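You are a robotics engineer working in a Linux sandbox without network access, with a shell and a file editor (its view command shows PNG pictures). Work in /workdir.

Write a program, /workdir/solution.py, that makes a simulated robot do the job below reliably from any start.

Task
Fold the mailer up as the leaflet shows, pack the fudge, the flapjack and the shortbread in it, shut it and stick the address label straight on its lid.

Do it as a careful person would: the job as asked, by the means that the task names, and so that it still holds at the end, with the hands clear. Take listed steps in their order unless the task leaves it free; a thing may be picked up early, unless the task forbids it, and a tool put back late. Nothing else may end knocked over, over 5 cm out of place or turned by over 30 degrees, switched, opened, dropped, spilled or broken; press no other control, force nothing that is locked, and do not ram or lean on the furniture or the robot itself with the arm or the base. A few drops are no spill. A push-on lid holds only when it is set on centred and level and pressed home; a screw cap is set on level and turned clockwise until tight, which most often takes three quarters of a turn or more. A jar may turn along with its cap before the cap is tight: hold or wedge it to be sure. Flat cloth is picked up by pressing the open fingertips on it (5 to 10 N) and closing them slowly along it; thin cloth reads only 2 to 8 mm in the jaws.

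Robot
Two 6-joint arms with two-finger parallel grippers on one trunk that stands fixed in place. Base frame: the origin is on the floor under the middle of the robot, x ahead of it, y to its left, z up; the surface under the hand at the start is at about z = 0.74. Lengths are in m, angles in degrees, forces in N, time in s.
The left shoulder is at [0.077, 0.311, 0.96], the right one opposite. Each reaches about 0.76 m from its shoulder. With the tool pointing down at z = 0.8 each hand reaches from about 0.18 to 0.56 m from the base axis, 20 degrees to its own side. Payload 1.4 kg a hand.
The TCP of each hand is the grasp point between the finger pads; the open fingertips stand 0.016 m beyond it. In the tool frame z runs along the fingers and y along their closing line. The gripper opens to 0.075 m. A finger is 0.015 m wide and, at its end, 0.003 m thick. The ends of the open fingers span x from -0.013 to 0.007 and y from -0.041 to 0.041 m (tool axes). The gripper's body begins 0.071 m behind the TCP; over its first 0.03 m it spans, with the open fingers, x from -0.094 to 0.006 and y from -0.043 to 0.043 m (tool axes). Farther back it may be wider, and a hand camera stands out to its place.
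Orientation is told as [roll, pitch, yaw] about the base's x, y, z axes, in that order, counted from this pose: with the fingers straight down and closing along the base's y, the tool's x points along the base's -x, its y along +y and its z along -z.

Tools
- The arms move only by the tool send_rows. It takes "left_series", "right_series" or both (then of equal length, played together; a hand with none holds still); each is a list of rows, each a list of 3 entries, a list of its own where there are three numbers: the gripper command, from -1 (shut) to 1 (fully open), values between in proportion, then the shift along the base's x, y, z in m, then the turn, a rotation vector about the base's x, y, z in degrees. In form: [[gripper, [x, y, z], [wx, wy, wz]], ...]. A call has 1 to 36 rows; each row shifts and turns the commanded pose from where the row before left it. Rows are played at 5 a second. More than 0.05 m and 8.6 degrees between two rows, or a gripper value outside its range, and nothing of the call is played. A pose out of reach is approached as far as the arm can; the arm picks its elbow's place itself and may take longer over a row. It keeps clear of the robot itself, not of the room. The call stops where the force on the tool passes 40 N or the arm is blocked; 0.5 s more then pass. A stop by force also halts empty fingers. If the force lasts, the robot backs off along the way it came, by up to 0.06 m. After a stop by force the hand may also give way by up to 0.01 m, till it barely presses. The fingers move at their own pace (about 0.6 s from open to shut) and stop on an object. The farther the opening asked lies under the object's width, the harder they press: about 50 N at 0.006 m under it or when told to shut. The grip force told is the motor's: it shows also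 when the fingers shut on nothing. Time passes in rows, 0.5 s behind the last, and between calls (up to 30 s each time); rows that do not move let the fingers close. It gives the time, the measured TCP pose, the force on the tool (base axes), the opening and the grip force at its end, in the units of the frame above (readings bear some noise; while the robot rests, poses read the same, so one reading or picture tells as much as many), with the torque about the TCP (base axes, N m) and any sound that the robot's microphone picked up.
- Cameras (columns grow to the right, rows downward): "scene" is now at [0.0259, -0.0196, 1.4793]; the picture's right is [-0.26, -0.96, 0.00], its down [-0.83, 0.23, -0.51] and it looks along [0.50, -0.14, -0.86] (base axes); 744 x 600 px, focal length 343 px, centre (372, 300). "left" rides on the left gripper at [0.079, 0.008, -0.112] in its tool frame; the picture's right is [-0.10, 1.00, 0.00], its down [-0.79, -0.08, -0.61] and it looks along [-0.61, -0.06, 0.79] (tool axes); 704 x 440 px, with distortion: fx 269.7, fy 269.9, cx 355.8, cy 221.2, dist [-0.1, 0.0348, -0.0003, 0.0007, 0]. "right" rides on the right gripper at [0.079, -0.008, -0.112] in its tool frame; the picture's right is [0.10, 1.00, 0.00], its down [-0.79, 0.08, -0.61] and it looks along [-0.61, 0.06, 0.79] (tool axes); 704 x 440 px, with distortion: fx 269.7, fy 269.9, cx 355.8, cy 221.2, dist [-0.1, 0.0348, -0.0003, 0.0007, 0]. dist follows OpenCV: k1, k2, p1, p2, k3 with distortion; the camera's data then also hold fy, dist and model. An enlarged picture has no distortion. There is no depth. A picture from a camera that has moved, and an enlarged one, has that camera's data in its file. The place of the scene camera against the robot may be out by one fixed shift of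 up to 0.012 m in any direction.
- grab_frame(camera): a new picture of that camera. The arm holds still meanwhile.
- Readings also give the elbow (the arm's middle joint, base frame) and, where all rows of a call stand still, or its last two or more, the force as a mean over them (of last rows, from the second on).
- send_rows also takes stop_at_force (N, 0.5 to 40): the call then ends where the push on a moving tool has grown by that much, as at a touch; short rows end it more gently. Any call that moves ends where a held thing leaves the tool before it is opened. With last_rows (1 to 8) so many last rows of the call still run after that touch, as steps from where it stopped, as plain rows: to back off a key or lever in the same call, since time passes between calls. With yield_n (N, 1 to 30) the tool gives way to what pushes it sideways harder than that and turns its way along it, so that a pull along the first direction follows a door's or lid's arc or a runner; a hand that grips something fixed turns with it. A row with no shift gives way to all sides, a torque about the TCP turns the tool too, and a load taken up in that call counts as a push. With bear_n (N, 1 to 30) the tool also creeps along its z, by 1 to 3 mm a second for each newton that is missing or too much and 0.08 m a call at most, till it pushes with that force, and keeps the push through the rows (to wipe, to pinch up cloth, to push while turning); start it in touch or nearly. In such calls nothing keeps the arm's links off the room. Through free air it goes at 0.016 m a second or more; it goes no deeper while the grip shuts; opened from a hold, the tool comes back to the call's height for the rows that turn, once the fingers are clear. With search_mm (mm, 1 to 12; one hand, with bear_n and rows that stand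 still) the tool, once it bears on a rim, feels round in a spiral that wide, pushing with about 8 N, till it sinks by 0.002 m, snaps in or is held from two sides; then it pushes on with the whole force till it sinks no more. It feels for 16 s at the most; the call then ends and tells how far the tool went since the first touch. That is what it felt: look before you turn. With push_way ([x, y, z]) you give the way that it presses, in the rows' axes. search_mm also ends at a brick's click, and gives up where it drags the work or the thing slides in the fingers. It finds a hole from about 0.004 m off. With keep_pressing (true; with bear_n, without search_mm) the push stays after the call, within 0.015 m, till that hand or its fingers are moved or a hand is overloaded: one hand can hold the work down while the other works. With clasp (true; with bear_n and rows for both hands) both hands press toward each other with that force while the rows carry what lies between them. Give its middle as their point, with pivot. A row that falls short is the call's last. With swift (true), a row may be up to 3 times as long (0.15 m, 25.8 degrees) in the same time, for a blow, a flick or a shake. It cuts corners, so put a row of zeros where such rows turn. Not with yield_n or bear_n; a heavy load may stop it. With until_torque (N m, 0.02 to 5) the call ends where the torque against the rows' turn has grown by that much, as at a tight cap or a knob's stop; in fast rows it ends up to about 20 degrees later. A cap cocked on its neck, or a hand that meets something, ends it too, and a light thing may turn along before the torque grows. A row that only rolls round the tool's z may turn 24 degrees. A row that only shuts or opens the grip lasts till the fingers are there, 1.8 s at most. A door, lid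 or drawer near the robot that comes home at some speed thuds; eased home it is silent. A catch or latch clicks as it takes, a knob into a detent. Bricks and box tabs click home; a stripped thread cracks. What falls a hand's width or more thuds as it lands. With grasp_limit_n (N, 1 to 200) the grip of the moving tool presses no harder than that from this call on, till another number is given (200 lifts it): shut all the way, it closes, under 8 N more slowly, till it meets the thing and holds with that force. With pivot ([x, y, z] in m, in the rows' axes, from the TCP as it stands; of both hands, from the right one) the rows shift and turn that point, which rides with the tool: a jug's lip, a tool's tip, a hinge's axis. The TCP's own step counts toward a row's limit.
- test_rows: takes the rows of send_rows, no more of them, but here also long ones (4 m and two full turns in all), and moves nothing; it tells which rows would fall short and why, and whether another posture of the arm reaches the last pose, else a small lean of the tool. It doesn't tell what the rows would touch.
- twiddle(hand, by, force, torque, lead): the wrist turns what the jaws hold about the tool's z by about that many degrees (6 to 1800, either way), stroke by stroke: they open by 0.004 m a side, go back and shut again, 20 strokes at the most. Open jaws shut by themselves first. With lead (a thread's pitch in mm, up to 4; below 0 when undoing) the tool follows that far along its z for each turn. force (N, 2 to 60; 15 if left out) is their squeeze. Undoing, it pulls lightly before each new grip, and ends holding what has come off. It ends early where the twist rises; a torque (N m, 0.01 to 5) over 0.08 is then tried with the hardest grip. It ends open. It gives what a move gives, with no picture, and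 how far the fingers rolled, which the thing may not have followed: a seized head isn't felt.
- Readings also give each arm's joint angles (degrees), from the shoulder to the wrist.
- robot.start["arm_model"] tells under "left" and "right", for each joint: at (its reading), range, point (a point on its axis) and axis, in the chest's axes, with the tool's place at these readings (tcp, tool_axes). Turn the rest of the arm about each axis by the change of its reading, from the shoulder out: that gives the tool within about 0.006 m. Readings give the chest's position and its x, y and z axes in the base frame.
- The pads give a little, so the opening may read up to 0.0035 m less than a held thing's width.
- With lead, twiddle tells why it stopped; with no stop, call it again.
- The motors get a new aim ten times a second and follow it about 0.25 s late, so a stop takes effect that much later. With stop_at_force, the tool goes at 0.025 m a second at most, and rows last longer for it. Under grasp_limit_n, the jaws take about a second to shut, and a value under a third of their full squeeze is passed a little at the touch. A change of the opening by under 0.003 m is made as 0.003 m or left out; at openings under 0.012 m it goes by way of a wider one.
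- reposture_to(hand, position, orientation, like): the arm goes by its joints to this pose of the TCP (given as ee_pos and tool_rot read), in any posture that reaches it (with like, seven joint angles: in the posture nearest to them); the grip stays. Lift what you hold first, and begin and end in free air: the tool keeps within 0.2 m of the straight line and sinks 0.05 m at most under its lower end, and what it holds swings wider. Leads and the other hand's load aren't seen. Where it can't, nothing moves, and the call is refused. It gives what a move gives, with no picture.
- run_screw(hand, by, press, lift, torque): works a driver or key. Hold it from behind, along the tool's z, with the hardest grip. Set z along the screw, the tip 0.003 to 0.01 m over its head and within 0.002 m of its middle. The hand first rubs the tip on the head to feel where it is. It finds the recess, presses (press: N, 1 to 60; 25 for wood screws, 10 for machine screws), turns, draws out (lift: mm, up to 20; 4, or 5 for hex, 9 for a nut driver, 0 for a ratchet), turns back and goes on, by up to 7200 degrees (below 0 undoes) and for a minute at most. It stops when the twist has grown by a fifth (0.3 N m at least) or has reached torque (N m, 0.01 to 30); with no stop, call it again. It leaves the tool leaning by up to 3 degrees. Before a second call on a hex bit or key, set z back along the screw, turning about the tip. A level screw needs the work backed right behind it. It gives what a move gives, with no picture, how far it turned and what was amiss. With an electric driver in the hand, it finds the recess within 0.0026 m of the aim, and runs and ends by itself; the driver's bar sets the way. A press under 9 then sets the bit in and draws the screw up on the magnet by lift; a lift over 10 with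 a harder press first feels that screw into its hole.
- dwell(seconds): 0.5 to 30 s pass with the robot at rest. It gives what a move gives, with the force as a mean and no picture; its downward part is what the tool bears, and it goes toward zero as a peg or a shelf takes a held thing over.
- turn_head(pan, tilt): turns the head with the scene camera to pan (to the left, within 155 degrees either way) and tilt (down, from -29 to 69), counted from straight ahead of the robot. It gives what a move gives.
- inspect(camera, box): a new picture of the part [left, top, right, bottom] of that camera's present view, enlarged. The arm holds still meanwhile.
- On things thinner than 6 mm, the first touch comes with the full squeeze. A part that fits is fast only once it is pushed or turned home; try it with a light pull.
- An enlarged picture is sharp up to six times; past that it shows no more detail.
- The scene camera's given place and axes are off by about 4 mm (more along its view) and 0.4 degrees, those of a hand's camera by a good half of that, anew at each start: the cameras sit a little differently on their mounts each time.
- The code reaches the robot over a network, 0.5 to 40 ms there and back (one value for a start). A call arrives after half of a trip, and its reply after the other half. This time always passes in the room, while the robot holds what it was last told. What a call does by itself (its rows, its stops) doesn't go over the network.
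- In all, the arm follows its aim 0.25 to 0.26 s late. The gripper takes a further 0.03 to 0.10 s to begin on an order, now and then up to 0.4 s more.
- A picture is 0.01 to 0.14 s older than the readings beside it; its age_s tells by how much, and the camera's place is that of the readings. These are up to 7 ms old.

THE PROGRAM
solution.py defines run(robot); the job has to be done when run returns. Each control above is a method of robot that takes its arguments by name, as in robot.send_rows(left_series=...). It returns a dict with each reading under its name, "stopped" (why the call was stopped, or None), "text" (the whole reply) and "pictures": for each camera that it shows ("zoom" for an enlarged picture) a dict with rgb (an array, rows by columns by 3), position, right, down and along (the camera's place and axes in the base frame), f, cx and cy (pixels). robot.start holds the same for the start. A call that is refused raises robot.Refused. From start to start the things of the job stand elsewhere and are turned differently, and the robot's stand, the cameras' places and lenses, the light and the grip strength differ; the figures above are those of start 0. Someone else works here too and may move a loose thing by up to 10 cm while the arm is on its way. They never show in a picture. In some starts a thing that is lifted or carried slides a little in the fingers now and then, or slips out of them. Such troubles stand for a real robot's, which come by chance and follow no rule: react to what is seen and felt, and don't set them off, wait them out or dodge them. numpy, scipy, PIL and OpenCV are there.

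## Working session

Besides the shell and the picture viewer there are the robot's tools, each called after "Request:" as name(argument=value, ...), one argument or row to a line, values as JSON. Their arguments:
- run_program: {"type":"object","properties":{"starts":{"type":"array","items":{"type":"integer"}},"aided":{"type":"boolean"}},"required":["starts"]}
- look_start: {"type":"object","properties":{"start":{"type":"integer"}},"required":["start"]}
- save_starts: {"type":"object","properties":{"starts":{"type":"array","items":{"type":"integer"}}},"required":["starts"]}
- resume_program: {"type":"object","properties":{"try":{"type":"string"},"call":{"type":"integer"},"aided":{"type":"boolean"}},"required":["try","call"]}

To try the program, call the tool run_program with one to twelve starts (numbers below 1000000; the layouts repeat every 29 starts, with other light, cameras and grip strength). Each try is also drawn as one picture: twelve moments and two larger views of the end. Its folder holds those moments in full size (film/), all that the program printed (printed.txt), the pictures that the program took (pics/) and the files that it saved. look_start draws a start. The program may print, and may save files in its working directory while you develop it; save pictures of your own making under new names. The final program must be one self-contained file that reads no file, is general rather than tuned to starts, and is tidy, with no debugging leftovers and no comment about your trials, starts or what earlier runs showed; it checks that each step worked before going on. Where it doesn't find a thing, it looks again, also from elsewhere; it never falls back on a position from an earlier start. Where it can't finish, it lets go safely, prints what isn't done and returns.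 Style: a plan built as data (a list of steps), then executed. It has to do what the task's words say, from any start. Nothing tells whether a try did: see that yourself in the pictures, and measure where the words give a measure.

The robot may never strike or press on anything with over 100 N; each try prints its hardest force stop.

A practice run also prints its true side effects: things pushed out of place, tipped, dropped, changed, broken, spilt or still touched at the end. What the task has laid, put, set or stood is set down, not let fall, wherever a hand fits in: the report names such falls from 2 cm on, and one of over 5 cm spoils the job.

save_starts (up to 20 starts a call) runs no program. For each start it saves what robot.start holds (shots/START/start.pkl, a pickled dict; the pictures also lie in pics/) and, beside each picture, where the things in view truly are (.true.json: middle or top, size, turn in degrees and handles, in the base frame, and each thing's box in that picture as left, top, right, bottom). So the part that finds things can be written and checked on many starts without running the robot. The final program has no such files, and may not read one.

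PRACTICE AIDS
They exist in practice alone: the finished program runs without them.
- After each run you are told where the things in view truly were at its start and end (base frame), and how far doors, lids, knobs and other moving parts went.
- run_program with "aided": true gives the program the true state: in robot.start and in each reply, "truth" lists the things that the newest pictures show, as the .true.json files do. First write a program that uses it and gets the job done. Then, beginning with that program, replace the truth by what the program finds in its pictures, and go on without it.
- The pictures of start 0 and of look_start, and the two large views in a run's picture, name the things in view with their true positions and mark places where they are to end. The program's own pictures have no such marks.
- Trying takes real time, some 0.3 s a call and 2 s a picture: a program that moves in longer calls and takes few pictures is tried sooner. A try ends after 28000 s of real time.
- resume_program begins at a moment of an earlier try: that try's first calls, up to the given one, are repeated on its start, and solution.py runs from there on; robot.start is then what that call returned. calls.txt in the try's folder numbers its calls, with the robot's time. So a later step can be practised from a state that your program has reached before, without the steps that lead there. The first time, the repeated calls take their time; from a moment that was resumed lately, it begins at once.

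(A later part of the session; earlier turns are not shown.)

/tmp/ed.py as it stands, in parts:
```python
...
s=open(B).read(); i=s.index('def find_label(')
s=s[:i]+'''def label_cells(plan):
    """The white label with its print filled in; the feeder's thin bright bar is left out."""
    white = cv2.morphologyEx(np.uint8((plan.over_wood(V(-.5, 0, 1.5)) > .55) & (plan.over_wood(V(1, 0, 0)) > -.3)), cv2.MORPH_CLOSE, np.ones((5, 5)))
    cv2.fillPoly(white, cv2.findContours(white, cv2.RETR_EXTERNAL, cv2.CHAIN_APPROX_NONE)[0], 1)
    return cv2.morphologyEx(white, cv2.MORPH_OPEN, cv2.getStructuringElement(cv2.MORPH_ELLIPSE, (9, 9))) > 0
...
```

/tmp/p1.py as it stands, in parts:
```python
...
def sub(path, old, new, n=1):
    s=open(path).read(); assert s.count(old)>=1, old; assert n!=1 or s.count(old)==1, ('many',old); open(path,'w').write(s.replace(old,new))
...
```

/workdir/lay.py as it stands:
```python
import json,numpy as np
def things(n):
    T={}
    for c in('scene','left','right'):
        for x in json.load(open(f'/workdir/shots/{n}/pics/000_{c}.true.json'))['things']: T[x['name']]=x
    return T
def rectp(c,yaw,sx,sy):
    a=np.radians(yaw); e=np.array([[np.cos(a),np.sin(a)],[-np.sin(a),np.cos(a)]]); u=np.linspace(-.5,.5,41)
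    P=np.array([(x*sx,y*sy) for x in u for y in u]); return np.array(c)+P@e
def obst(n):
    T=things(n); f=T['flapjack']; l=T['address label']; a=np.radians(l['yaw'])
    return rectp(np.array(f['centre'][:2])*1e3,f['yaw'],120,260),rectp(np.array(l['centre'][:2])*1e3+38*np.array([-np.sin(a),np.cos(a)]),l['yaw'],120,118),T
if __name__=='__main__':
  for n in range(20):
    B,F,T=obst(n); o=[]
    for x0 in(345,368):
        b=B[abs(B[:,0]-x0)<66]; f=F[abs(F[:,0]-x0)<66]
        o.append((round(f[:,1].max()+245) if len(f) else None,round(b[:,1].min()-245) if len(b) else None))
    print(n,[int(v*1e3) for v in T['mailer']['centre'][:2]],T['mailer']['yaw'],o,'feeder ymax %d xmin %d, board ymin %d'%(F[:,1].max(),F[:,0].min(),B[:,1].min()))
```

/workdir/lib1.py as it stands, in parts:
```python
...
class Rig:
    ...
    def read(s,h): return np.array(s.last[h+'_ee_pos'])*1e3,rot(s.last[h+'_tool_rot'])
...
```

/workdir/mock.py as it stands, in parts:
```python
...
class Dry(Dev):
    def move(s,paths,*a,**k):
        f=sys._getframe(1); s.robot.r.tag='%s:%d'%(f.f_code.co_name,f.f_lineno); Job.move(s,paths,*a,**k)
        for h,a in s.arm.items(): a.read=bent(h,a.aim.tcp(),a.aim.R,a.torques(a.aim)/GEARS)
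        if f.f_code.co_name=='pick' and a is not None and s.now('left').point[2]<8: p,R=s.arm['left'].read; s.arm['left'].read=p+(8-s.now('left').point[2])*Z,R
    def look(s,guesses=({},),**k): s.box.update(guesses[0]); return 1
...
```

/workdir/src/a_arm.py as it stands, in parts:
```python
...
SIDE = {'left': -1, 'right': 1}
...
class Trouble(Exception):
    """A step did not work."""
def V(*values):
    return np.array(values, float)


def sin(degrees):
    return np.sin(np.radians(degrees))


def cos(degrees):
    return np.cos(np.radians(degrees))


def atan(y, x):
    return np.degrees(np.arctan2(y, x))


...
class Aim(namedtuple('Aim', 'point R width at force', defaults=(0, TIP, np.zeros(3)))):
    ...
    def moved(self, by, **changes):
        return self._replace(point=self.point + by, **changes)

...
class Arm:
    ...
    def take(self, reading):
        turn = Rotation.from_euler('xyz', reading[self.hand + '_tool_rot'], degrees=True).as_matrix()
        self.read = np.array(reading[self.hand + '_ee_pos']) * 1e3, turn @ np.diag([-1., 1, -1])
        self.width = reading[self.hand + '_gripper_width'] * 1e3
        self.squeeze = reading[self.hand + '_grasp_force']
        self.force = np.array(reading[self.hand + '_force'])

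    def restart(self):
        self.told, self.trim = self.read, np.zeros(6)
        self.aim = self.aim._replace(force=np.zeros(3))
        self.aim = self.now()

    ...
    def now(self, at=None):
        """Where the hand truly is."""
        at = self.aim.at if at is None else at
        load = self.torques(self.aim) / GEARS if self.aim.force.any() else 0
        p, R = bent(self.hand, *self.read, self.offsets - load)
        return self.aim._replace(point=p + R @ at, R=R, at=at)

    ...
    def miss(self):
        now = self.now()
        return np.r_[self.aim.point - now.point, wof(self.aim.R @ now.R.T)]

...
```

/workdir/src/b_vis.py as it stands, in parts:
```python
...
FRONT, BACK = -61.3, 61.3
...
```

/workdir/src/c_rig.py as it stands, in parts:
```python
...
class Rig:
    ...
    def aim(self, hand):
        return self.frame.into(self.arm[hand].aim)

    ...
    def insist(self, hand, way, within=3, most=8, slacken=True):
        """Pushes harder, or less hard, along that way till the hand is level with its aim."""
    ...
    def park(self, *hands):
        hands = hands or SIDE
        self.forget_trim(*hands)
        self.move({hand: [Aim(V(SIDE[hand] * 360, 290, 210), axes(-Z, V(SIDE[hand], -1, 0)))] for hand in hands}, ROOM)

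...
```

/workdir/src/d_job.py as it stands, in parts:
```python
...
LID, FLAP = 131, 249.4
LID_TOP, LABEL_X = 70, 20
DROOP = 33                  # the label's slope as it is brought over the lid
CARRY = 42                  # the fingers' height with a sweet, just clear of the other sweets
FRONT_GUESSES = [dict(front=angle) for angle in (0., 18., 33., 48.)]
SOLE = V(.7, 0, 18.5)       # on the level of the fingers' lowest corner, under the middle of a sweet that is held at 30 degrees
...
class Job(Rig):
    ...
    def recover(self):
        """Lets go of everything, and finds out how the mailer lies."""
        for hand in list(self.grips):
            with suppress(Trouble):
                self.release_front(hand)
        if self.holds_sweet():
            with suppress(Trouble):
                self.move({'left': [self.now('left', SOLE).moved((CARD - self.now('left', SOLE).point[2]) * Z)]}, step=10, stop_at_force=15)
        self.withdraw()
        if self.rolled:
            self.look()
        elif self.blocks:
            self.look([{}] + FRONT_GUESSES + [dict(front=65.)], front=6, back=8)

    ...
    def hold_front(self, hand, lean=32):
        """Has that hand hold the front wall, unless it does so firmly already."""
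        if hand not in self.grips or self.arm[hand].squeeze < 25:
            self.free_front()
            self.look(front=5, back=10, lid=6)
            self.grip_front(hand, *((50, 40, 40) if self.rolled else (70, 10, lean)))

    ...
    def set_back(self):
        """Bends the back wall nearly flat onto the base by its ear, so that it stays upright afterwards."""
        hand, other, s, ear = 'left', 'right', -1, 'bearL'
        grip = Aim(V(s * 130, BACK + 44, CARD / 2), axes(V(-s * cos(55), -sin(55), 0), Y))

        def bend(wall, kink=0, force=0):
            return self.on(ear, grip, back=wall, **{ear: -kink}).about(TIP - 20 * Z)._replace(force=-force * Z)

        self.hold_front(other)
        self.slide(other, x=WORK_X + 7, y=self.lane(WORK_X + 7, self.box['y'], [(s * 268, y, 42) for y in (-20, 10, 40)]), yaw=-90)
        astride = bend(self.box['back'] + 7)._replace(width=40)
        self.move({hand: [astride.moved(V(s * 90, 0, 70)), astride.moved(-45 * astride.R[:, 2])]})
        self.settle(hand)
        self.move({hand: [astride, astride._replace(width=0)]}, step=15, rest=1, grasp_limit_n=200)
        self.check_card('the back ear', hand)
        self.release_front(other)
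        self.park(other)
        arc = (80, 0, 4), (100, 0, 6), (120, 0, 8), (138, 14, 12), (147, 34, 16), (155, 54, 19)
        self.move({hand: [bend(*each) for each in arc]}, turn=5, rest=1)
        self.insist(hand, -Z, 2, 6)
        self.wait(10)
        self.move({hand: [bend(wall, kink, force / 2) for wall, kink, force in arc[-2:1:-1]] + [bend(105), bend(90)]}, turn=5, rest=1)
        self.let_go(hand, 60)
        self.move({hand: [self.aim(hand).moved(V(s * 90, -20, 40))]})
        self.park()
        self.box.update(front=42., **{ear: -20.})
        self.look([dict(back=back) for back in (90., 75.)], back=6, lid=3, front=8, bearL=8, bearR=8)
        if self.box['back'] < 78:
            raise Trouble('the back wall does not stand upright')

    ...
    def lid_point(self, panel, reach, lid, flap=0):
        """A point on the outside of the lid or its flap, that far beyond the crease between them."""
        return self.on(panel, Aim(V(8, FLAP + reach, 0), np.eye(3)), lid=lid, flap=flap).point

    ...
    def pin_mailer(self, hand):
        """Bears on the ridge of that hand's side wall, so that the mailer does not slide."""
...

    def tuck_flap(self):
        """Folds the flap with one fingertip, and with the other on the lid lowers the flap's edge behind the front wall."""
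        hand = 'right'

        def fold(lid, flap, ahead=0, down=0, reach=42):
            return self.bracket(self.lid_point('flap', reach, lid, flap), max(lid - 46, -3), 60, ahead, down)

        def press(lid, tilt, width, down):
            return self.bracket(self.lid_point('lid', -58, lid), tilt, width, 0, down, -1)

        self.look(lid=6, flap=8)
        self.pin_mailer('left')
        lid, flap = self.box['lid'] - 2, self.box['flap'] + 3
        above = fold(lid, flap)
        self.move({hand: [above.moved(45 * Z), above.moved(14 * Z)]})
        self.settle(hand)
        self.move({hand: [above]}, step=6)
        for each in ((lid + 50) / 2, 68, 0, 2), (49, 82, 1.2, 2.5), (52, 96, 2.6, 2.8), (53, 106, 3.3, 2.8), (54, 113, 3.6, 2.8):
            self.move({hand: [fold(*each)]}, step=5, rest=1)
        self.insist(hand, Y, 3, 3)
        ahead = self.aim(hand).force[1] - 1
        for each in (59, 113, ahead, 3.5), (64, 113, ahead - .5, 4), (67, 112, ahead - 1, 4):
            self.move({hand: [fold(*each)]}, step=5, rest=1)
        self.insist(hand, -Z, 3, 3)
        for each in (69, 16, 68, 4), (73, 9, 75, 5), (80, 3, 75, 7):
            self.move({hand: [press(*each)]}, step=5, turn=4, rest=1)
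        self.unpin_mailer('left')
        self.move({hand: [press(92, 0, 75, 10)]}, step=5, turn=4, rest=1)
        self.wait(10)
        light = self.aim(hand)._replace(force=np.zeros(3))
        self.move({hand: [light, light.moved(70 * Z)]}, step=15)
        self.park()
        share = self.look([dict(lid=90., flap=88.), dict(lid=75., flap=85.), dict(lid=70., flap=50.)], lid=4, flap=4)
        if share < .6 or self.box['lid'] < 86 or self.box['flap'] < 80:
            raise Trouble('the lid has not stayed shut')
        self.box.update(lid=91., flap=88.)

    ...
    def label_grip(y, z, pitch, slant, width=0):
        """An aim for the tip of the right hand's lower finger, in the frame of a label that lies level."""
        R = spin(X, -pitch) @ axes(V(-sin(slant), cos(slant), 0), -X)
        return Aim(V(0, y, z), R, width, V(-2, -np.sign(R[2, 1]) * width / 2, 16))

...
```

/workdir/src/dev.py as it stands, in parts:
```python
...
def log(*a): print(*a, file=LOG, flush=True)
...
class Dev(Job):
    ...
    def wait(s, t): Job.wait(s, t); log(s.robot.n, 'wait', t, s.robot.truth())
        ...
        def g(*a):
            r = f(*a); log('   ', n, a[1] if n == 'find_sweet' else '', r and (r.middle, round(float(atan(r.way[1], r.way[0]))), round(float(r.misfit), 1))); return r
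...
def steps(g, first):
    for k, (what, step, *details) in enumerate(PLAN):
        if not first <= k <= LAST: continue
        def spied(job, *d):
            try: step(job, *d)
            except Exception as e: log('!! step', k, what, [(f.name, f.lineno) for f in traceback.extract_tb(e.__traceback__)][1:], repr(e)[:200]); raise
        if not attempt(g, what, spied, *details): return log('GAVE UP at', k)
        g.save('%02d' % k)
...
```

```bash
cd /workdir && ./lf 082_start7 | awk '/!! step 4/{f++} f' | grep -v 'q0\.[0-3]' | awk 'NR>13' | cut -c1-170 | head -50
```

```text
 fit (319.7 -136.0|-76.3) back=74 lid=-2 bearR=-2 q0.41 front~3.4
 fit (319.9 -135.9|-76.3) front=43 back=74 lid=-2 bearR=-2 q0.48 
 fit (319.8 -135.9|-76.4) front=43 back=74 lid=-2 bearR=-2 q0.48 
 fit (319.7 -136.0|-76.4) front=43 back=74 lid=-2 bearR=-2 q0.48 
 fit (319.6 -136.0|-76.4) front=44 back=74 lid=-2 bearR=-2 q0.48 
 fit (319.7 -136.0|-76.4) front=44 back=74 lid=-2 bearR=-2 q0.48 
 fit (319.7 -136.0|-76.3) back=74 lid=-2 bearR=-2 q0.41 front~3.4
 fit (319.9 -135.9|-76.3) front=43 back=74 lid=-2 bearR=-2 q0.48 
 fit (319.8 -135.9|-76.4) front=43 back=74 lid=-2 bearR=-2 q0.48 
 fit (319.7 -136.0|-76.4) front=44 back=74 lid=-2 bearR=-2 q0.48 
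 fit (319.6 -136.0|-76.4) front=44 back=74 lid=-2 bearR=-2 q0.48 
 fit (319.7 -136.0|-76.4) front=43 back=74 lid=-2 bearR=-2 q0.48 
 fit (319.7 -136.0|-76.3) back=74 lid=-2 bearR=-2 q0.41 front~3.4
 fit (319.9 -135.9|-76.3) front=43 back=74 lid=-2 bearR=-2 q0.48 
 fit (319.8 -135.9|-76.4) front=43 back=74 lid=-2 bearR=-2 q0.48 
 fit (319.7 -136.0|-76.4) front=43 back=74 lid=-2 bearR=-2 q0.48 
 fit (319.6 -136.0|-76.4) front=44 back=74 lid=-2 bearR=-2 q0.48 
107 200s park:730 l [-15.3 -5.7 -18.2][3.9 3.3 -2 ] F[-1 0 1] r [0.2 0.3 -0.6][0.1 -0 -0.1] F[1 1 0] w0.0/38 stops so far: 2 M(319 -135 0|-76) bearR=-13 
 fit (319.6 -135.9|-76.3) front=43 lid=-23 bearR=-2 q0.52 
 fit (319.7 -135.9|-76.4) front=43 lid=-23 bearR=-2 q0.52 
 fit (319.7 -135.9|-76.4) front=43 lid=-23 bearR=-2 q0.51 
 fit (319.7 -135.9|-76.4) front=43 lid=-23 bearR=-2 q0.51 
 fit (319.7 -135.9|-76.4) front=44 lid=-23 bearR=-2 q0.51 
111 216s grip_front:1020 r [1.6 1.1 1.7][0 -0.2 -0.2] F[1 -2 2] w74.9/0 stops so far: 2 M(319 -135 0|-76) front=43 bearR=-13 
112 219s grip_front:1021 r [-1 -1.7 2.4][-0.3 0.5 -0 ] F[1 -3 4] w3.1/7 stops so far: 2 M(320 -135 0|-77) bearR=-13 back=84
113 227s check_card:710 r [-0.9 0.7 3.3][0.2 0.6 0.2] F[1 1 0] w2.1/52 stops so far: 2 M(321 -134 1|-76 t1) bearR=-13 back=82
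114 228s grip_front:1026 r [-1.2 3.6 1.1][0.2 0.4 0.3] F[3 6 0] w2.1/51 stops so far: 2 M(321 -133 1|-76 t1) bearR=-13 back=82
115 230s slide:1059 r [-0.7 2.8 2.8][0.7 0.3 0.7] F[0 -1 2] w2.1/52 stops so far: 2 M(374 -139 2|-89 t2) bearR=-13 back=82
116 235s set_back:1111 l [-15.3 -12.9 -16.4][-2.7 -0.7 -4.3] F[-1 -4 2] w40.3/0 stops so far: 2 M(375 -139 2|-89 t2) bearL=-22 
120 240s set_back:1113 l [3.2 -1.9 4.3][4.4 -0.1 -6.2] F[0 -2 0] w0.0/36 stops so far: 2 M(375 -139 2|-89 t2) bearL=-23 
!! step 4 crease the back wall [('set_back', 1114), ('check_card', 712)] Trouble('the back ear is not firmly in the jaws')
121 242s release_front:1034 r [0.5 0.5 -1.3][-0.2 0.3 0.1] F[1 2 0] w68.6/0 stops so far: 2 M(380 -139 0|-88) bearL=-23 front=47 back=79
122 243s release_front:1035 r [-0.9 -1.2 -3.8][-0.5 -0 0.2] F[0 0 -5] w68.4/0 stops so far: 2 M(380 -139 0|-88) bearL=-23 front=47 back=79
123 245s withdraw:745 l [0.8 1.9 0.8][0.3 0.1 0.1] F[-1 -1 0] w16.1/0 stops so far: 2 M(380 -139 0|-88) bearL=-23 front=47 back=79
124 246s withdraw:745 l [0.4 2.3 -5.9][-0 0.5 0.2] F[1 -5 0] w16.1/0 stops so far: 2 M(380 -139 0|-88) bearL=-23 front=47 back~79
125 248s withdraw:745 l [-0 -0.2 -5.5][-0 0.5 0 ] F[0 0 -2] w16.1/0 stops so far: 2 M(380 -139 0|-88) front=47 bearL=-23 back~79
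126 249s withdraw:745 r [-0.3 0.5 0.7][0.3 0 -0 ] F[0 1 -2] w74.6/0 stops so far: 2 M(380 -139 0|-88) front=47 bearL=-23 back~79
127 250s withdraw:745 r [-1.7 -0.5 2.5][0 0.1 -0.2] F[-1 -1 -3] w74.6/0 stops so far: 2 M(380 -139 0|-88) bearL=-23 front=47 back~79
128 252s withdraw:745 r [-2.1 0.9 2.6][0.1 0.1 -0.2] F[0 0 -2] w74.6/0 stops so far: 2 M(380 -139 0|-88) bearL=-23 back~79
129 256s park:730 l [1.1 4.5 -0.1][0.2 -0.7 -0.1] F[1 1 -1] stops so far: 2 M(380 -139 0|-88) front=47 bearR=-13 back~79
130 258s park:730 r [-0.2 -0.4 2.7][0.3 -0.1 0.1] F[1 -2 1] w0.0/35 stops so far: 2 M(380 -139 0|-88) bearR=-13 front=47
 fit (381.4 -140.7|-88.3) front=47 lid=-23 bearR=-2 q0.51 
 fit (381.8 -140.8|-88.3) lid=-23 bearR=-2 q0.43 front~4.8
 fit (381.5 -140.7|-88.3) front=46 lid=-23 bearR=-2 q0.51 
 fit (381.5 -140.7|-88.3) front=47 lid=-23 bearR=-2 q0.51 
 fit (381.4 -140.7|-88.3) front=47 lid=-23 bearR=-2 q0.51 
 fit (381.5 -140.8|-88.3) front=65 lid=-23 bearR=-2 q0.46 front~6.0
 fit (381.4 -140.7|-88.3) front=47 lid=-23 bearR=-2 q0.51 
 fit (381.8 -140.7|-88.3) lid=-23 bearR=-2 q0.43 front~4.8
 fit (381.5 -140.7|-88.3) front=46 lid=-23 bearR=-2 q0.51 
```

```bash
cd /workdir && sed -n 95,104p runs/082_start7/calls.txt | cut -c1-700; ls runs/082_start7 | head -30; for r in 079_start2 082_start2; do ./lf $r | grep -A14 -m1 'STOP' | cut -c1-150 | grep -v fit; done
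```

```text
95 164.9 s send_rows
96 165.9 s send_rows
97 167.3 s send_rows
98 169.4 s send_rows
99 170.9 s send_rows
100 172.3 s send_rows
101 173.8 s send_rows
102 177.0 s send_rows
103 177.8 s send_rows
104 177.8 s inspect
calls.txt
film
film.png
log.txt
pics
printed.txt
solution.py
state_00.pkl
state_01.pkl
state_02.pkl
state_03.pkl
65 STOP stopped in row 4 (right hand): the held thing left the tool; the comma
66 88s tip_front:945 r [3.3 -2.7 -1 ][6 1.9 0.8] F[-1 0 17] w43.5/0 M(430 -145 0|-87) 
67 90s tip_front:951 r [3.1 -3.1 -7.3][-0.8 -0.4 0.1] F[0 2 0] w75.0/0 M(429 -146 1|-86) front=46
69 92s raise_front:962 r [3.6 -5.6 -10.1][-1.3 -0.7 0.2] F[1 -1 -4] w75.0/0 M(429 -146 1|-86) front=46
== saved 01 at call 69 92s M(429 -146 1|-86) front=46
71 94s grip_front:996 r [5.3 -3.2 -1 ][-0.2 -0.9 -0.3] F[0 -1 3] w72.0/0 M(429 -146 1|-86) front=46
72 98s grip_front:997 r [2 -2.3 1 ][-0.2 -0.5 0.1] F[0 -2 4] w2.9/10 M(428 -145 0|-88) 
73 100s check_card:687 r [1.8 1.7 -0.8][0.5 -0.4 0.3] F[0 1 2] w2.1/50 M(431 -144 1|-87) 
74 101s grip_front:1002 r [0.5 4.9 -1.5][0.9 -0.3 0.2] F[0 5 0] w2.1/50 M(431 -144 1|-87) 
75 103s slide:1035 r [2.8 5.2 -1.6][1.1 -0.5 0.1] F[2 2 -1] w2.1/50 M(360 -111 0|-89) 
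37 STOP stopped in row 4 (right hand): the force on the tool passed its limit 
37 32s tip_front:965 r [0 0 0][0 0 0] F[-1 1 0] w75.0/0 M(441 -147 0|-88) 
!! step 1 raise the front wall [('raise_front', 985), ('tip_front', 965), ('move', 1690), ('move', 658)] Trouble('the arm was stopped: stopped in row 
38 33s withdraw:745 r [0.1 -0 -0.2][-0.1 -0.1 0 ] F[0 2 0] w75.0/0 M(441 -147 0|-88) 
39 34s withdraw:745 r [1.3 -1.1 -4.6][-0.3 -0.7 -0.2] F[0 2 -3] w75.0/0 M(441 -147 0|-88) 
40 37s withdraw:745 r [-0.5 -0.8 -3.7][-0.2 -0.7 0 ] F[2 -6 -4] w75.0/0 M(441 -147 0|-88) 
41 37s park:730 l [0.8 -0.5 -0.2][-0.3 -0.1 0.2] F[0 0 -1] w0.0/38 M(441 -147 0|-88) 
42 39s park:730 r [-3 -0.1 -0.7][0.2 0.2 -0.1] F[-1 -2 -2] M(441 -147 0|-88) 
```

```bash
cd /workdir && cat /tmp/p1.py; cat > /tmp/e1.py <<'E'
exec(open('/tmp/p1.py').read())
sub(D,'''    def tuck_flap(self):
        """Folds''','''    def bracketed(self):
        """The lid's and the flap's angle, by where the right hand's two fingertips lie on them."""
        front, back = (self.now('right', V(-2, side * self.arm['right'].width / 2, 18)).point - V(0, BACK, LID_TOP) for side in (1, -1))
        lid = atan(-back[1], back[2])
        flap = front + 1.5 * Y - (FLAP - LID) * V(0, -sin(lid), cos(lid))
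        return lid, atan(-flap[1], flap[2]) % 360 - lid

    def tuck_flap(self):
        """Folds''')
sub(D,'''(52, 96, 2.6, 2.8), (53, 106, 3.3, 2.8), (54, 113, 3.6, 2.8):
            self.move({hand: [fold(*each)]}, step=5, rest=1)
        self.insist(hand, Y, 3, 3)
        ahead = self.aim(hand).force[1] - 1
        for each in (59, 113, ahead, 3.5), (64, 113, ahead - .5, 4), (67, 112, ahead - 1, 4):
            self.move({hand: [fold(*each)]}, step=5, rest=1)
        self.insist(hand, -Z, 3, 3)
''','''(51, 96, 2.6, 2.8), (52, 106, 3.3, 2.8):
            self.move({hand: [fold(*each)]}, step=5, rest=1)
        goal, ahead, down = 52, 3.3, 2.8
        for _ in range(14):         # folded less the flap lands on the wall, and folded more it wedges in the jaws
            lid, flap = self.bracketed()
            if lid > 65:
                break
            if flap > 106 or goal > 60:
                down = down + 1 if goal > lid + 3 else max(down, 3.5)
                ahead -= .5 * (goal < 68)
                goal = min(goal + 5, 68)
            ahead = np.clip(ahead + np.clip((ENTRY - flap) / 5, -1.5, 1), -1, 8)
            self.move({hand: [fold(goal, ENTRY, ahead, min(down, 9))]}, step=5, rest=1)
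        if lid < 61:
            raise Trouble('the flap does not go in behind the front wall')
''')
sub(D,"LID_TOP, LABEL_X = 70, 20\n","LID_TOP, LABEL_X = 70, 20\nENTRY = 110                 # the flap's angle as its edge passes the front wall\n")
sub(D,'''        share = self.look([dict(lid=90., flap=88.), dict(lid=75., flap=85.), dict(lid=70., flap=50.)], lid=4, flap=4)
        if share < .6 or self.box['lid'] < 86 or self.box['flap'] < 80:''','''        if self.look(LID_GUESSES, lid=4, flap=4) < .6 or self.box['lid'] < 86 or self.box['flap'] < 80:''')
sub(D,"FRONT_GUESSES =","LID_GUESSES = [dict(lid=lid, flap=flap) for lid, flap in ((90., 88.), (75., 90.), (70., 55.), (58., 60.), (46., 66.), (35., 52.))]\nFRONT_GUESSES =")
sub(D,'''        self.look(lid=6, flap=8)
        self.pin_mailer('left')''','''        self.look(LID_GUESSES[2:], lid=6, flap=8)
        self.pin_mailer('left')''')
sub(D,'''        self.insist(hand, -Z, 2, 6)
        self.wait(10)
''','''        self.wait(12)
''')
sub(D,"astride = bend(self.box['back'] + 7)._replace(width=40)","astride = bend(self.box['back'] + 7, -self.box[ear])._replace(width=40)")
sub(D,"self.look(front=5, back=10, lid=6)","self.look(front=5, back=10, lid=3)")
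sub(D,"front=6, back=8)","front=6, back=8, bearL=10, bearR=10)")
E
python3 /tmp/e1.py
cat >> src/dev.py <<'E'
def _b(s):
    r = Job.bracketed(s); log('   bracketed %.0f %.0f' % r, 'ff', s.aim('right').force); return r
Dev.bracketed = _b
E
cat > e.py <<'E'
TRIES=1
LAST=19
E
./mk; python3 mock.py 0 | cut -c1-200; ./mk 082_start4 18
```

```text
import re
def sub(path, old, new, n=1):
    s=open(path).read(); assert s.count(old)>=1, old; assert n!=1 or s.count(old)==1, ('many',old); open(path,'w').write(s.replace(old,new))
A,C,D='src/a_arm.py','src/c_rig.py','src/d_job.py'
0 432s ('left', 40, 25) 15; grip('right', 70, 10, 25); 02 y-72; 04 y-72; 05 y-72; 08 y0; 11 y-32
resume 082_start4 312
```

Request:
resume_program(
  try="082_start4",
  call=312,
  aided=true,
)

```text
start 4: the program ran to its end; ended at 595 s after 35 calls; force stops 0; side effects: none; picture: runs/084_start4/film.png
truly, at the start (base frame, m): mailer middle [0.44, -0.002, 0.741], turned -61.0 degrees; fudge middle [0.502, 0.286, 0.756], turned -84.0 degrees; mailer inside top [0.443, 0.0, 0.743], turned -61.0 degrees; flapjack middle [0.588, 0.3, 0.756], turned -81.0 degrees; shortbread middle [0.674, 0.313, 0.756], turned -78.0 degrees; address label middle [0.478, -0.372, 0.815], turned -72.0 degrees; mailer left inner wall middle [0.338, 0.18, 0.741], turned to 0.0 degrees (shut 90.0, open 0.0); mailer left wall top middle [0.356, 0.148, 0.741], turned to 0.0 degrees (shut 90.0, open 0.0); mailer left back ear middle [0.463, 0.151, 0.741], turned to 0.0 degrees (shut 90.0, open 0.0); mailer left outer wall middle [0.375, 0.114, 0.741], turned to 0.0 degrees (shut 90.0, open 0.0); mailer left lid wing middle [0.551, 0.19, 0.741], turned to 0.0 degrees (shut 90.0, open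 0.0); label feeder middle [0.514, -0.36, 0.777], turned -72.0 degrees; home bakes board middle [0.588, 0.3, 0.744], turned -81.0 degrees; mailer left front ear middle [0.297, 0.059, 0.741], turned to -0.0 degrees (shut 90.0, open 0.0); orange t-shirt middle [0.42, 0.511, 0.751], its own corners (two of the hem, then the upper outer ends) [[0.54, 0.535, 0.753], [0.538, 0.47, 0.749], [0.452, 0.441, 0.749], [0.453, 0.584, 0.751]], the middle of its top edge [0.545, 0.514, 0.748], 27% lying open; mailer back wall middle [0.524, 0.045, 0.741], turned to -0.0 degrees (shut 90.0, open 0.0)
truly, at the end (base frame, m): fudge middle [0.45, -0.079, 0.751], turned 1.0 degrees; shortbread middle [0.45, -0.028, 0.751], turned 1.0 degrees; address label middle [0.478, -0.372, 0.815], turned -72.0 degrees; orange t-shirt middle [0.42, 0.511, 0.751], its own corners (two of the hem, then the upper outer ends) [[0.54, 0.535, 0.753], [0.538, 0.47, 0.749], [0.452, 0.441, 0.749], [0.453, 0.584, 0.751]], the middle of its top edge [0.545, 0.514, 0.748], 27% lying open; label feeder middle [0.514, -0.36, 0.777], turned -72.0 degrees; mailer right wall top middle [0.45, -0.121, 0.811], turned to 81.1 degrees (shut 90.0, open 0.0); mailer right outer wall middle [0.45, -0.124, 0.776], turned to 89.7 degrees (shut 90.0, open 0.0); mailer right inner wall middle [0.45, -0.117, 0.778], turned to 98.3 degrees (shut 90.0, open 0.0); mailer right lid wing middle [0.451, -0.113, 0.782], turned to 89.1 degrees (shut 90.0, open 0.0); mailer left wall top middle [0.444, 0.07, 0.811], turned to 78.5 degrees (shut 90.0, open 0.0); mailer left front ear middle [0.41, 0.068, 0.775], turned to 89.6 degrees (shut 90.0, open 0.0); home bakes board middle [0.588, 0.3, 0.744], turned -81.0 degrees; mailer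 left outer wall middle [0.444, 0.073, 0.776], turned to 89.7 degrees (shut 90.0, open 0.0); mailer left inner wall middle [0.444, 0.066, 0.778], turned to 100.8 degrees (shut 90.0, open 0.0); mailer left lid wing middle [0.445, 0.062, 0.782], turned to 89.2 degrees (shut 90.0, open 0.0); mailer front wall middle [0.385, -0.027, 0.776], turned to 89.3 degrees (shut 90.0, open 0.0)
truly, parts that move: mailer left inner wall turns from 90 (shut) to 0 (open) degrees: 0 at the start, 0 to 100.9 on the way, 100.8 at the end; mailer left wall top turns from 90 (shut) to 0 (open) degrees: 0 at the start, 0 to 78.5 on the way, 78.5 at the end; mailer left back ear turns from 90 (shut) to 0 (open) degrees: 0 at the start, 0 to 0 on the way, 0 at the end; mailer left outer wall turns from 90 (shut) to 0 (open) degrees: 0 at the start, 0 to 89.7 on the way, 89.7 at the end; mailer left lid wing turns from 90 (shut) to 0 (open) degrees: 0 at the start, 0 to 89.2 on the way, 89.2 at the end; mailer left front ear turns from 90 (shut) to 0 (open) degrees: -0 at the start, -0 to 89.6 on the way, 89.6 at the end; mailer back wall turns from 90 (shut) to 0 (open) degrees: -0 at the start, -0 to 91.1 on the way, 91.1 at the end; mailer right lid wing turns from 90 (shut) to 0 (open) degrees: 87.4 at the start, 87.2 to 89.2 on the way, 89.1 at the end
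```

```bash
cd /workdir && cat > lt <<'E'
#!/bin/bash
# lt RUN: the closing steps only
/workdir/lf $1 | awk -v a="== saved ${2:-18}" 'NR==2&&!/cal|fit \(.*\) q/{f=1} index($0,a){f=1} /== saved 19/{print;f=0} f' | sed -E 's/(top|inner)[LR]=[0-9]+ ?//g; s/M\([^)]*\)//; s/\]\[[^]]*\] F/] F/' | cut -c1-130
E
chmod +x lt; ./lt 084_start4; ./mk 082_start8 18
```

```text
 fit (444.6 -23.9|-87.7) lid=63 flap=52 q0.61 flap~6.2
 fit (444.6 -23.9|-87.7) lid=63 flap=57 q0.61 flap~6.1
 fit (445.1 -24.0|-87.7) lid=37 flap=51 q0.76 
 fit (445.3 -24.4|-88.3) lid=37 flap=49 q0.75 
314 546s pin_mailer:1452 l [-0.3 0.1 1.1] F[0 -1 1] w0.0/45  lid=35 flap=51 
315 548s pin_mailer:1454 l [-1.2 -1 0.3] F[-2 -1 16] w0.0/44  lid=35 flap=51 
316 550s tuck_flap:1484 r [1.2 1.2 -1.3] F[-1 4 1] w60.1/0  flap=51 lid=34 
320 554s tuck_flap:1486 r [0.4 -1 0.3] F[-1 5 1] w60.1/0  flap=53 lid=34 
321 556s tuck_flap:1488 r [0.6 -1.2 -0.8] F[-1 4 3] w60.1/0  flap=68 lid=42 
322 557s tuck_flap:1488 r [1.4 -2.9 -1 ] F[-1 2 3] w60.2/0  flap=79 lid=49 
323 559s tuck_flap:1488 r [2.4 -4 2.2] F[-1 1 3] w60.3/1  flap=88 lid=50 
324 560s tuck_flap:1488 r [2.5 -5.5 4.5] F[-1 -2 4] w60.3/1  flap=96 lid=50 
 bracketed 48 98 ff [-0 3.3 -2.8]
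325 561s tuck_flap:1499 r [2.6 -3.9 3.4] F[0 -5 2] w60.3/2  flap=103 lid=50 
 bracketed 47 105 ff [-0 4.3 -2.8]
326 562s tuck_flap:1499 r [2.9 -0.3 3.2] F[0 -4 2] w60.3/2  flap=108 lid=50 
 bracketed 45 110 ff [0 5.3 -2.8]
327 563s tuck_flap:1499 r [4.7 4.6 0.9] F[-1 0 2] w60.2/1  flap=116 lid=51 
 bracketed 48 116 ff [-0 4.9 -3.8]
328 564s tuck_flap:1499 r [4 4.3 1.2] F[-3 2 4] w60.3/1  flap=115 lid=55 
 bracketed 53 116 ff [0 3.1 -4.8]
329 565s tuck_flap:1499 r [2.9 3.3 1 ] F[-2 2 3] w60.5/3  flap=115 lid=60 
 bracketed 59 115 ff [-0 1.4 -5.8]
330 566s tuck_flap:1499 r [1.6 1.6 -0.7] F[0 1 3] w60.7/4  flap=114 lid=63 
 bracketed 62 113 ff [0 -0.2 -6.8]
331 567s tuck_flap:1499 r [1.4 1.5 -0.7] F[1 0 4] w60.7/3  flap=113 lid=63 
 bracketed 62 113 ff [-0 -0.9 -7.8]
332 568s tuck_flap:1499 r [1.2 0.4 -2.8] F[0 1 5] w60.8/4  flap=112 lid=66 
 bracketed 64 112 ff [-0 -1 -8.8]
333 569s tuck_flap:1499 r [1.1 0.3 -3 ] F[0 3 5] w60.8/4  flap=112 lid=66 
 bracketed 64 112 ff [-0 -1 -9]
334 570s tuck_flap:1499 r [1.2 0.1 -3.1] F[0 2 4] w60.8/4  flap=112 lid=66 
 bracketed 65 112 ff [-0 -1 -9]
335 571s tuck_flap:1499 r [1.2 0.1 -3.1] F[0 2 5] w60.8/4  flap=112 lid=66 
 bracketed 65 112 ff [-0 -1 -9]
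336 572s tuck_flap:1499 r [1.2 0.1 -3.2] F[0 2 4] w60.8/4  flap=112 lid=66 
 bracketed 65 112 ff [-0 -1 -9]
337 573s tuck_flap:1499 r [1.2 0 -3.2] F[0 2 6] w60.8/4  flap=112 lid=66 
 bracketed 65 112 ff [-0 -1 -9]
338 574s tuck_flap:1499 r [1.4 0 -3.2] F[0 2 6] w60.8/4  flap=112 lid=66 
339 575s tuck_flap:1503 r [3.2 -0.7 -0.9] F[0 -2 2] w68.4/1  flap=103 lid=67 
340 576s tuck_flap:1503 r [3.1 1.3 2.5] F[0 1 4] w74.7/1  flap=103 lid=67 
341 577s tuck_flap:1503 r [3.6 -0.3 -5.2] F[1 0 3] w74.7/1  lid=82 flap=97 
342 579s unpin_mailer:1461 l [-1.1 -1.7 -7.1] F[0 3 -2] w0.0/44  lid=82 flap=96 
343 580s tuck_flap:1505 r [4.1 0.5 -2.4] F[2 -3 9] w74.6/0  lid=91 flap=88 
344 wait 10  lid=91 flap=88 
345 592s tuck_flap:1508 r [2.7 -1.3 -3.3] F[0 -1 -2] w74.6/0  lid=91 flap=88 
 fit (444.5 -24.7|-88.1) lid=95 flap=88 q0.79 flap~4.0
 fit (444.3 -24.7|-88.0) lid=94 flap=90 q0.79 flap~4.0
 fit (442.9 -24.0|-87.7) lid=69 flap=55 q0.61 flap~3.6
 fit (444.0 -24.0|-87.6) lid=53 flap=60 q0.62 flap~3.6
 fit (445.1 -24.0|-87.6) lid=38 flap=67 q0.66 flap~3.5
 fit (445.0 -24.1|-87.7) lid=38 flap=52 q0.64 flap~3.6
== saved 19 at call 347 595s  
resume 082_start8 327
```

Request:
resume_program(
  try="082_start8",
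  call=327,
  aided=true,
)

```text
start 8: the program ran to its end; ended at 606 s after 29 calls; force stops 0; side effects: none; picture: runs/085_start8/film.png
truly, at the start (base frame, m): mailer middle [0.342, -0.012, 0.741], turned -87.0 degrees; fudge middle [0.237, 0.314, 0.756], turned -86.0 degrees; mailer inside top [0.346, -0.012, 0.743], turned -87.0 degrees; flapjack middle [0.323, 0.325, 0.756], turned -83.0 degrees; shortbread middle [0.409, 0.336, 0.756], turned -80.0 degrees; address label middle [0.349, -0.407, 0.815], turned -64.0 degrees; mailer right outer wall middle [0.35, -0.145, 0.741], turned to 0.0 degrees (shut 90.0, open 0.0); mailer right front ear middle [0.255, -0.14, 0.741], turned to -0.0 degrees (shut 90.0, open 0.0); mailer front wall middle [0.247, -0.018, 0.741], turned to 0.0 degrees (shut 90.0, open 0.0); mailer right wall top middle [0.353, -0.183, 0.741], turned to 0.0 degrees (shut 90.0, open 0.0); mailer left inner wall middle [0.33, 0.195, 0.741], turned to 0.0 degrees (shut 90.0, open 0.0); mailer left wall top middle [0.332, 0.158, 0.741], turned to 0.0 degrees (shut 90.0, open 0.0); mailer right back ear middle [0.444, -0.129, 0.741], turned to 0.0 degrees (shut 90.0, open 0.0); mailer left outer wall middle [0.335, 0.12, 0.741], turned to 0.0 degrees (shut 90.0, open 0.0); mailer right inner wall middle [0.355, -0.22, 0.741], turned to 0.0 degrees (shut 90.0, open 0.0); mailer back wall middle [0.438, -0.007, 0.741], turned to -0.0 degrees (shut 90.0, open 0.0)
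truly, at the end (base frame, m): mailer middle [0.449, -0.022, 0.741], turned -89.0 degrees; fudge middle [0.452, -0.075, 0.751], turned -2.0 degrees; mailer inside top [0.453, -0.022, 0.743], turned -89.0 degrees; flapjack middle [0.445, 0.032, 0.751], turned 5.0 degrees; shortbread middle [0.448, -0.022, 0.751], turned 1.0 degrees; address label middle [0.349, -0.407, 0.815], turned -64.0 degrees; label feeder middle [0.383, -0.391, 0.777], turned -64.0 degrees; home bakes board middle [0.323, 0.325, 0.744], turned -83.0 degrees; orange t-shirt middle [0.32, 0.511, 0.751], its own corners (two of the hem, then the upper outer ends) [[0.44, 0.535, 0.753], [0.438, 0.47, 0.749], [0.352, 0.441, 0.749], [0.353, 0.584, 0.751]], the middle of its top edge [0.445, 0.514, 0.748], 27% lying open; mailer right wall top middle [0.451, -0.117, 0.811], turned to 80.9 degrees (shut 90.0, open 0.0); mailer right front ear middle [0.417, -0.118, 0.775], turned to 89.6 degrees (shut 90.0, open 0.0); mailer right outer wall middle [0.451, -0.12, 0.776], turned to 89.7 degrees (shut 90.0, open 0.0); mailer right inner wall middle [0.451, -0.113, 0.778], turned to 98.4 degrees (shut 90.0, open 0.0); mailer right lid wing middle [0.452, -0.109, 0.782], turned to 89.1 degrees (shut 90.0, open 0.0); mailer left wall top middle [0.448, 0.073, 0.811], turned to 83.9 degrees (shut 90.0, open 0.0); mailer left front ear middle [0.414, 0.073, 0.775], turned to 89.5 degrees (shut 90.0, open 0.0)
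truly, parts that move: mailer right outer wall turns from 90 (shut) to 0 (open) degrees: 0 at the start, -2.3 to 90.3 on the way, 89.7 at the end; mailer right front ear turns from 90 (shut) to 0 (open) degrees: -0 at the start, -0 to 145.8 on the way, 89.6 at the end; mailer front wall turns from 90 (shut) to 0 (open) degrees: 0 at the start, -39.9 to 97.3 on the way, 89.3 at the end; mailer right wall top turns from 90 (shut) to 0 (open) degrees: 0 at the start, 0 to 99.4 on the way, 80.9 at the end; mailer left inner wall turns from 90 (shut) to 0 (open) degrees: 0 at the start, 0 to 103.5 on the way, 95.5 at the end; mailer left wall top turns from 90 (shut) to 0 (open) degrees: 0 at the start, -0.1 to 95.2 on the way, 83.9 at the end; mailer right back ear turns from 90 (shut) to 0 (open) degrees: 0 at the start, -22.7 to 146.9 on the way, 89.6 at the end; mailer left outer wall turns from 90 (shut) to 0 (open) degrees: 0 at the start, -1.6 to 90.3 on the way, 89.6 at the end
```

```bash
cd /workdir && ./lt 085_start8
```

```text
 fit (451.7 -17.8|-88.3) lid=62 flap=51 q0.59 flap~5.9
 fit (451.6 -17.9|-88.3) lid=62 flap=55 q0.59 flap~5.8
 fit (449.4 -18.2|-88.4) lid=36 flap=52 q0.78 
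 fit (449.3 -18.2|-88.4) lid=36 flap=47 q0.78 
329 562s pin_mailer:1452 l [1.8 -0.9 3.2] F[-1 1 4]  lid=32 flap=52 
333 566s pin_mailer:1454 l [-2.3 1.1 0.5] F[0 1 14]  lid=32 flap=52
334 568s tuck_flap:1484 r [1.9 -1.6 0.7] F[-5 10 3] w60.2/0  flap=52 lid=32 
338 572s tuck_flap:1486 r [-0.1 0.4 -0.5] F[-1 3 2] w60.2/0  flap=57 lid=31 
339 574s tuck_flap:1488 r [-0.5 -2.1 -4.3] F[0 0 1] w60.2/0  flap=71 lid=42 
340 576s tuck_flap:1488 r [0.8 -2.9 -2.1] F[-3 5 4] w60.2/0  flap=80 lid=49 
341 577s tuck_flap:1488 r [1 -3.5 0.8] F[-1 -2 3] w60.5/2  flap=92 lid=50 
342 578s tuck_flap:1488 r [1.1 -4.1 2.9] F[0 -2 4] w60.5/1  flap=101 lid=51 
 bracketed 48 101 ff [0 3.3 -2.8]
343 579s tuck_flap:1499 r [1.1 -1.7 2 ] F[1 -7 2] w60.5/1  flap=109 lid=50 
 bracketed 46 109 ff [0 4.3 -2.8]
344 580s tuck_flap:1499 r [1.9 -0.5 -3.6] F[-1 0 3] w60.2/1  flap=113 lid=56 
 bracketed 55 112 ff [-0 4.1 -3.8]
345 581s tuck_flap:1499 r [2 0.6 -3.4] F[-1 0 4] w60.5/1  flap=114 lid=61 
 bracketed 59 113 ff [-0 3.2 -3.8]
346 583s tuck_flap:1499 r [1.9 3.4 -4.2] F[-1 0 4] w60.2/2  flap=117 lid=64 
 bracketed 63 116 ff [0 2.1 -4.8]
347 584s tuck_flap:1499 r [0.3 1.8 -5.1] F[0 1 5] w60.5/3  flap=116 lid=67 
 bracketed 66 114 ff [-0 0.3 -5.8]
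348 585s tuck_flap:1503 r [1.3 3.1 -2.2] F[-2 3 4] w66.1/3  flap=108 lid=67 
349 586s tuck_flap:1503 r [0.1 4.9 0.9] F[-2 4 3] w74.5/1  flap=105 lid=67 
350 587s tuck_flap:1503 r [1.2 3.2 -7.8] F[0 -1 4] w74.5/0  lid=84 flap=95 
351 589s unpin_mailer:1461 l [-2 -4.2 -7.3] F[1 -1 -3]  lid=85 flap=95 
352 590s tuck_flap:1505 r [1.5 4.4 -2.1] F[1 -2 10] w74.5/1  lid=91 flap=88 
353 wait 10  lid=91 flap=88 
354 603s tuck_flap:1508 r [3.6 -0.8 -5.9] F[-1 1 -3] w74.5/0  lid=91 flap=88 
 fit (449.0 -18.8|-88.8) lid=98 flap=88 q0.81 flap~4.0
 fit (448.8 -18.9|-88.7) lid=96 flap=90 q0.81 flap~4.0
 fit (448.8 -18.4|-88.8) lid=70 flap=55 q0.63 flap~3.4
 fit (448.8 -18.3|-88.7) lid=54 flap=60 q0.66 flap~3.6
 fit (449.1 -18.0|-88.2) lid=38 flap=67 q0.69 flap~3.3
 fit (449.0 -17.8|-88.1) lid=38 flap=55 q0.67 flap~3.2
== saved 19 at call 356 606s  
```

```bash
cd /workdir && cat > /tmp/e2.py <<'E'
exec(open('/tmp/p1.py').read())
sub(D,'''            if lid > 65:
                break''','''            if lid > 63:
                break''')
sub(D,'''                ahead -= .5 * (goal < 68)
                goal = min(goal + 5, 68)''','''                ahead -= 1.2 if goal == 52 else .4
                goal = min(goal + 5, 69)''')
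sub(D,'''    def bracketed(self):''','''    def lift_lid(self):
        """Lifts a lid that has come down with its flap outside, by a fingertip under that flap."""
        def under(lid, flap, by):
            return self.label_grip(0, 0, 30, 35).moved(self.lid_point('flap', 62, lid, flap) + V(25, *by))

        lid, flap = self.box['lid'], self.box['flap']
        self.move({'right': [under(lid, flap, (-25, 60)), under(lid, flap, (-22, -30))]})
        self.move({'right': [under(lid, flap, (18, -30))]}, step=12)
        self.move({'right': [under(angle, 48, (20, -10))._replace(force=2 * Z) for angle in np.linspace(lid, 37, 5)]}, step=10, rest=1)
        self.wait(4)
        self.move({'right': [under(48, 50, (20, -25)), under(48, 50, (-40, -25)), under(48, 50, (-40, 50))]}, step=15)
        self.park('right')
        self.box['lid'] = 46.

    def bracketed(self):''')
sub(D,'''        self.pin_mailer('left')
        lid, flap =''','''        self.pin_mailer('left')
        if self.box['lid'] > 57:
            self.lift_lid()
            self.look(LID_GUESSES[2:], lid=6, flap=8)
        lid, flap =''')
E
python3 /tmp/e2.py
grep -n "def " mock.py | head -30; sed -n 340,346p runs/082_start4/calls.txt
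cat > e.py <<'E'
TRIES=1
LAST=19
def main(g):
    g.robot.n=344
    g.take(g.robot.start)
    for a in g.arm.values(): a.aim=a.aim._replace(width=0); a.restart()
    g.robot.clock=0
    g.park()
    a=g.arm['left']; log('before', a.miss())
    a.told=(a.told[0]+V(12,-10,15),a.told[1])
    g.move({'left':[g.aim('left').moved(10*Z)]},rest=2)
    p,R=a.told
    r=g.robot.reposture_to(hand='left',position=(p/1e3).tolist(),orientation=Rotation.from_matrix(R@np.diag([-1.,1,-1])).as_euler('xyz',degrees=True).tolist(),like=g.robot.last['left_joint angles'])
    g.take(r); log(r['text']); log('after',a.miss(),g.arm['right'].miss())
    for d in (30*Z,-30*Z,30*X,-30*X): g.move({h:[g.aim(h).moved(d)] for h in SIDE},rest=2)
    steps(g,19)
E
./mk 082_start4 18
```

```text
10:    def __init__(s):
13:    def send_rows(s,left_series=None,right_series=None,**k):
15:        def low(k,v,lim):
33:    def dwell(s,**k): return dict(s.st)
35:def fnd(t,z=None):
38:    def move(s,paths,*a,**k):
42:    def look(s,guesses=({},),**k): s.box.update(guesses[0]); return 1
43:    def look_down(s,*a,**k): pass
44:    def save(s,n):
46:    def calibrate(s): pass
47:    def label_in_jaws(s): return 0,0
48:    def packed(s,name): s.pk=not getattr(s,'pk',True); return s.pk
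49:    def label_on_lid(s): s.lb=getattr(s,'lb',0)+1; return Found(V(20,0,70),Y,0) if s.lb>1 else None
50:    def scene(s): pass
52:    def find_blank(s,**k):
54:    def drag(s,y): Job.drag(s,y); s.box['x']+=.7*np.clip(WORK_X+35-s.box['x'],-50,50); s.box['y']+=.7*np.clip(y-s.box['y'],-50,50); s.note.append('DRAG')
55:    def draw_near(s,w): Job.draw_near(s,w); s.note.append('HOOK'); T['shortbread']['centre'][0]-=.06
56:    def best_pinch(s): r=Job.best_pinch(s); s.note.append('%s %.0f'%r); return r
57:    def grip_front(s,*a):
60:    def waypoint(s,a,b):
340 589.6 s send_rows
341 589.6 s inspect
342 590.9 s send_rows
343 591.6 s send_rows
344 591.6 s inspect
345 591.8 s inspect
346 594.6 s send_rows
resume 082_start4 312
```

Request:
resume_program(
  try="082_start4",
  call=344,
  aided=true,
)

```text
start 4: the program ran to its end; ended at 665 s after 38 calls; force stops 0; side effects: none; picture: runs/086_start4/film.png
truly, at the start (base frame, m): mailer middle [0.44, -0.002, 0.741], turned -61.0 degrees; fudge middle [0.502, 0.286, 0.756], turned -84.0 degrees; mailer inside top [0.443, 0.0, 0.743], turned -61.0 degrees; flapjack middle [0.588, 0.3, 0.756], turned -81.0 degrees; shortbread middle [0.674, 0.313, 0.756], turned -78.0 degrees; address label middle [0.478, -0.372, 0.815], turned -72.0 degrees; mailer left inner wall middle [0.338, 0.18, 0.741], turned to 0.0 degrees (shut 90.0, open 0.0); mailer left wall top middle [0.356, 0.148, 0.741], turned to 0.0 degrees (shut 90.0, open 0.0); mailer left back ear middle [0.463, 0.151, 0.741], turned to 0.0 degrees (shut 90.0, open 0.0); mailer left outer wall middle [0.375, 0.114, 0.741], turned to 0.0 degrees (shut 90.0, open 0.0); mailer left lid wing middle [0.551, 0.19, 0.741], turned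 to 0.0 degrees (shut 90.0, open 0.0); label feeder middle [0.514, -0.36, 0.777], turned -72.0 degrees; home bakes board middle [0.588, 0.3, 0.744], turned -81.0 degrees; mailer left front ear middle [0.297, 0.059, 0.741], turned to -0.0 degrees (shut 90.0, open 0.0); orange t-shirt middle [0.42, 0.511, 0.751], its own corners (two of the hem, then the upper outer ends) [[0.54, 0.535, 0.753], [0.538, 0.47, 0.749], [0.452, 0.441, 0.749], [0.453, 0.584, 0.751]], the middle of its top edge [0.545, 0.514, 0.748], 27% lying open; mailer back wall middle [0.524, 0.045, 0.741], turned to -0.0 degrees (shut 90.0, open 0.0)
truly, at the end (base frame, m): mailer middle [0.447, -0.026, 0.741], turned -88.0 degrees; fudge middle [0.45, -0.079, 0.751], turned 1.0 degrees; shortbread middle [0.45, -0.028, 0.751], turned 1.0 degrees; address label middle [0.478, -0.372, 0.815], turned -72.0 degrees; orange t-shirt middle [0.42, 0.511, 0.751], its own corners (two of the hem, then the upper outer ends) [[0.54, 0.535, 0.753], [0.538, 0.47, 0.749], [0.452, 0.441, 0.749], [0.453, 0.584, 0.751]], the middle of its top edge [0.545, 0.514, 0.748], 27% lying open; label feeder middle [0.514, -0.36, 0.777], turned -72.0 degrees; mailer right wall top middle [0.45, -0.121, 0.811], turned to 81.2 degrees (shut 90.0, open 0.0); mailer right outer wall middle [0.45, -0.124, 0.776], turned to 89.7 degrees (shut 90.0, open 0.0); mailer right inner wall middle [0.45, -0.117, 0.778], turned to 98.1 degrees (shut 90.0, open 0.0); mailer right lid wing middle [0.451, -0.113, 0.782], turned to 89.1 degrees (shut 90.0, open 0.0); mailer left wall top middle [0.444, 0.069, 0.811], turned to 78.5 degrees (shut 90.0, open 0.0); mailer left front ear middle [0.41, 0.068, 0.775], turned to 89.6 degrees (shut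 90.0, open 0.0); mailer left outer wall middle [0.444, 0.073, 0.776], turned to 89.7 degrees (shut 90.0, open 0.0); home bakes board middle [0.588, 0.3, 0.744], turned -81.0 degrees; mailer left inner wall middle [0.444, 0.066, 0.778], turned to 100.8 degrees (shut 90.0, open 0.0); mailer left lid wing middle [0.445, 0.062, 0.782], turned to 89.2 degrees (shut 90.0, open 0.0)
truly, parts that move: mailer left inner wall turns from 90 (shut) to 0 (open) degrees: 0 at the start, 0 to 100.9 on the way, 100.8 at the end; mailer left wall top turns from 90 (shut) to 0 (open) degrees: 0 at the start, 0 to 78.5 on the way, 78.5 at the end; mailer left back ear turns from 90 (shut) to 0 (open) degrees: 0 at the start, 0 to 0 on the way, 0 at the end; mailer left outer wall turns from 90 (shut) to 0 (open) degrees: 0 at the start, 0 to 89.7 on the way, 89.7 at the end; mailer left lid wing turns from 90 (shut) to 0 (open) degrees: 0 at the start, 0 to 89.2 on the way, 89.2 at the end; mailer left front ear turns from 90 (shut) to 0 (open) degrees: -0 at the start, -0 to 89.6 on the way, 89.6 at the end; mailer back wall turns from 90 (shut) to 0 (open) degrees: -0 at the start, -0 to 91.1 on the way, 91.1 at the end; mailer right lid wing turns from 90 (shut) to 0 (open) degrees: 87.4 at the start, 86.6 to 89.2 on the way, 89.1 at the end
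```

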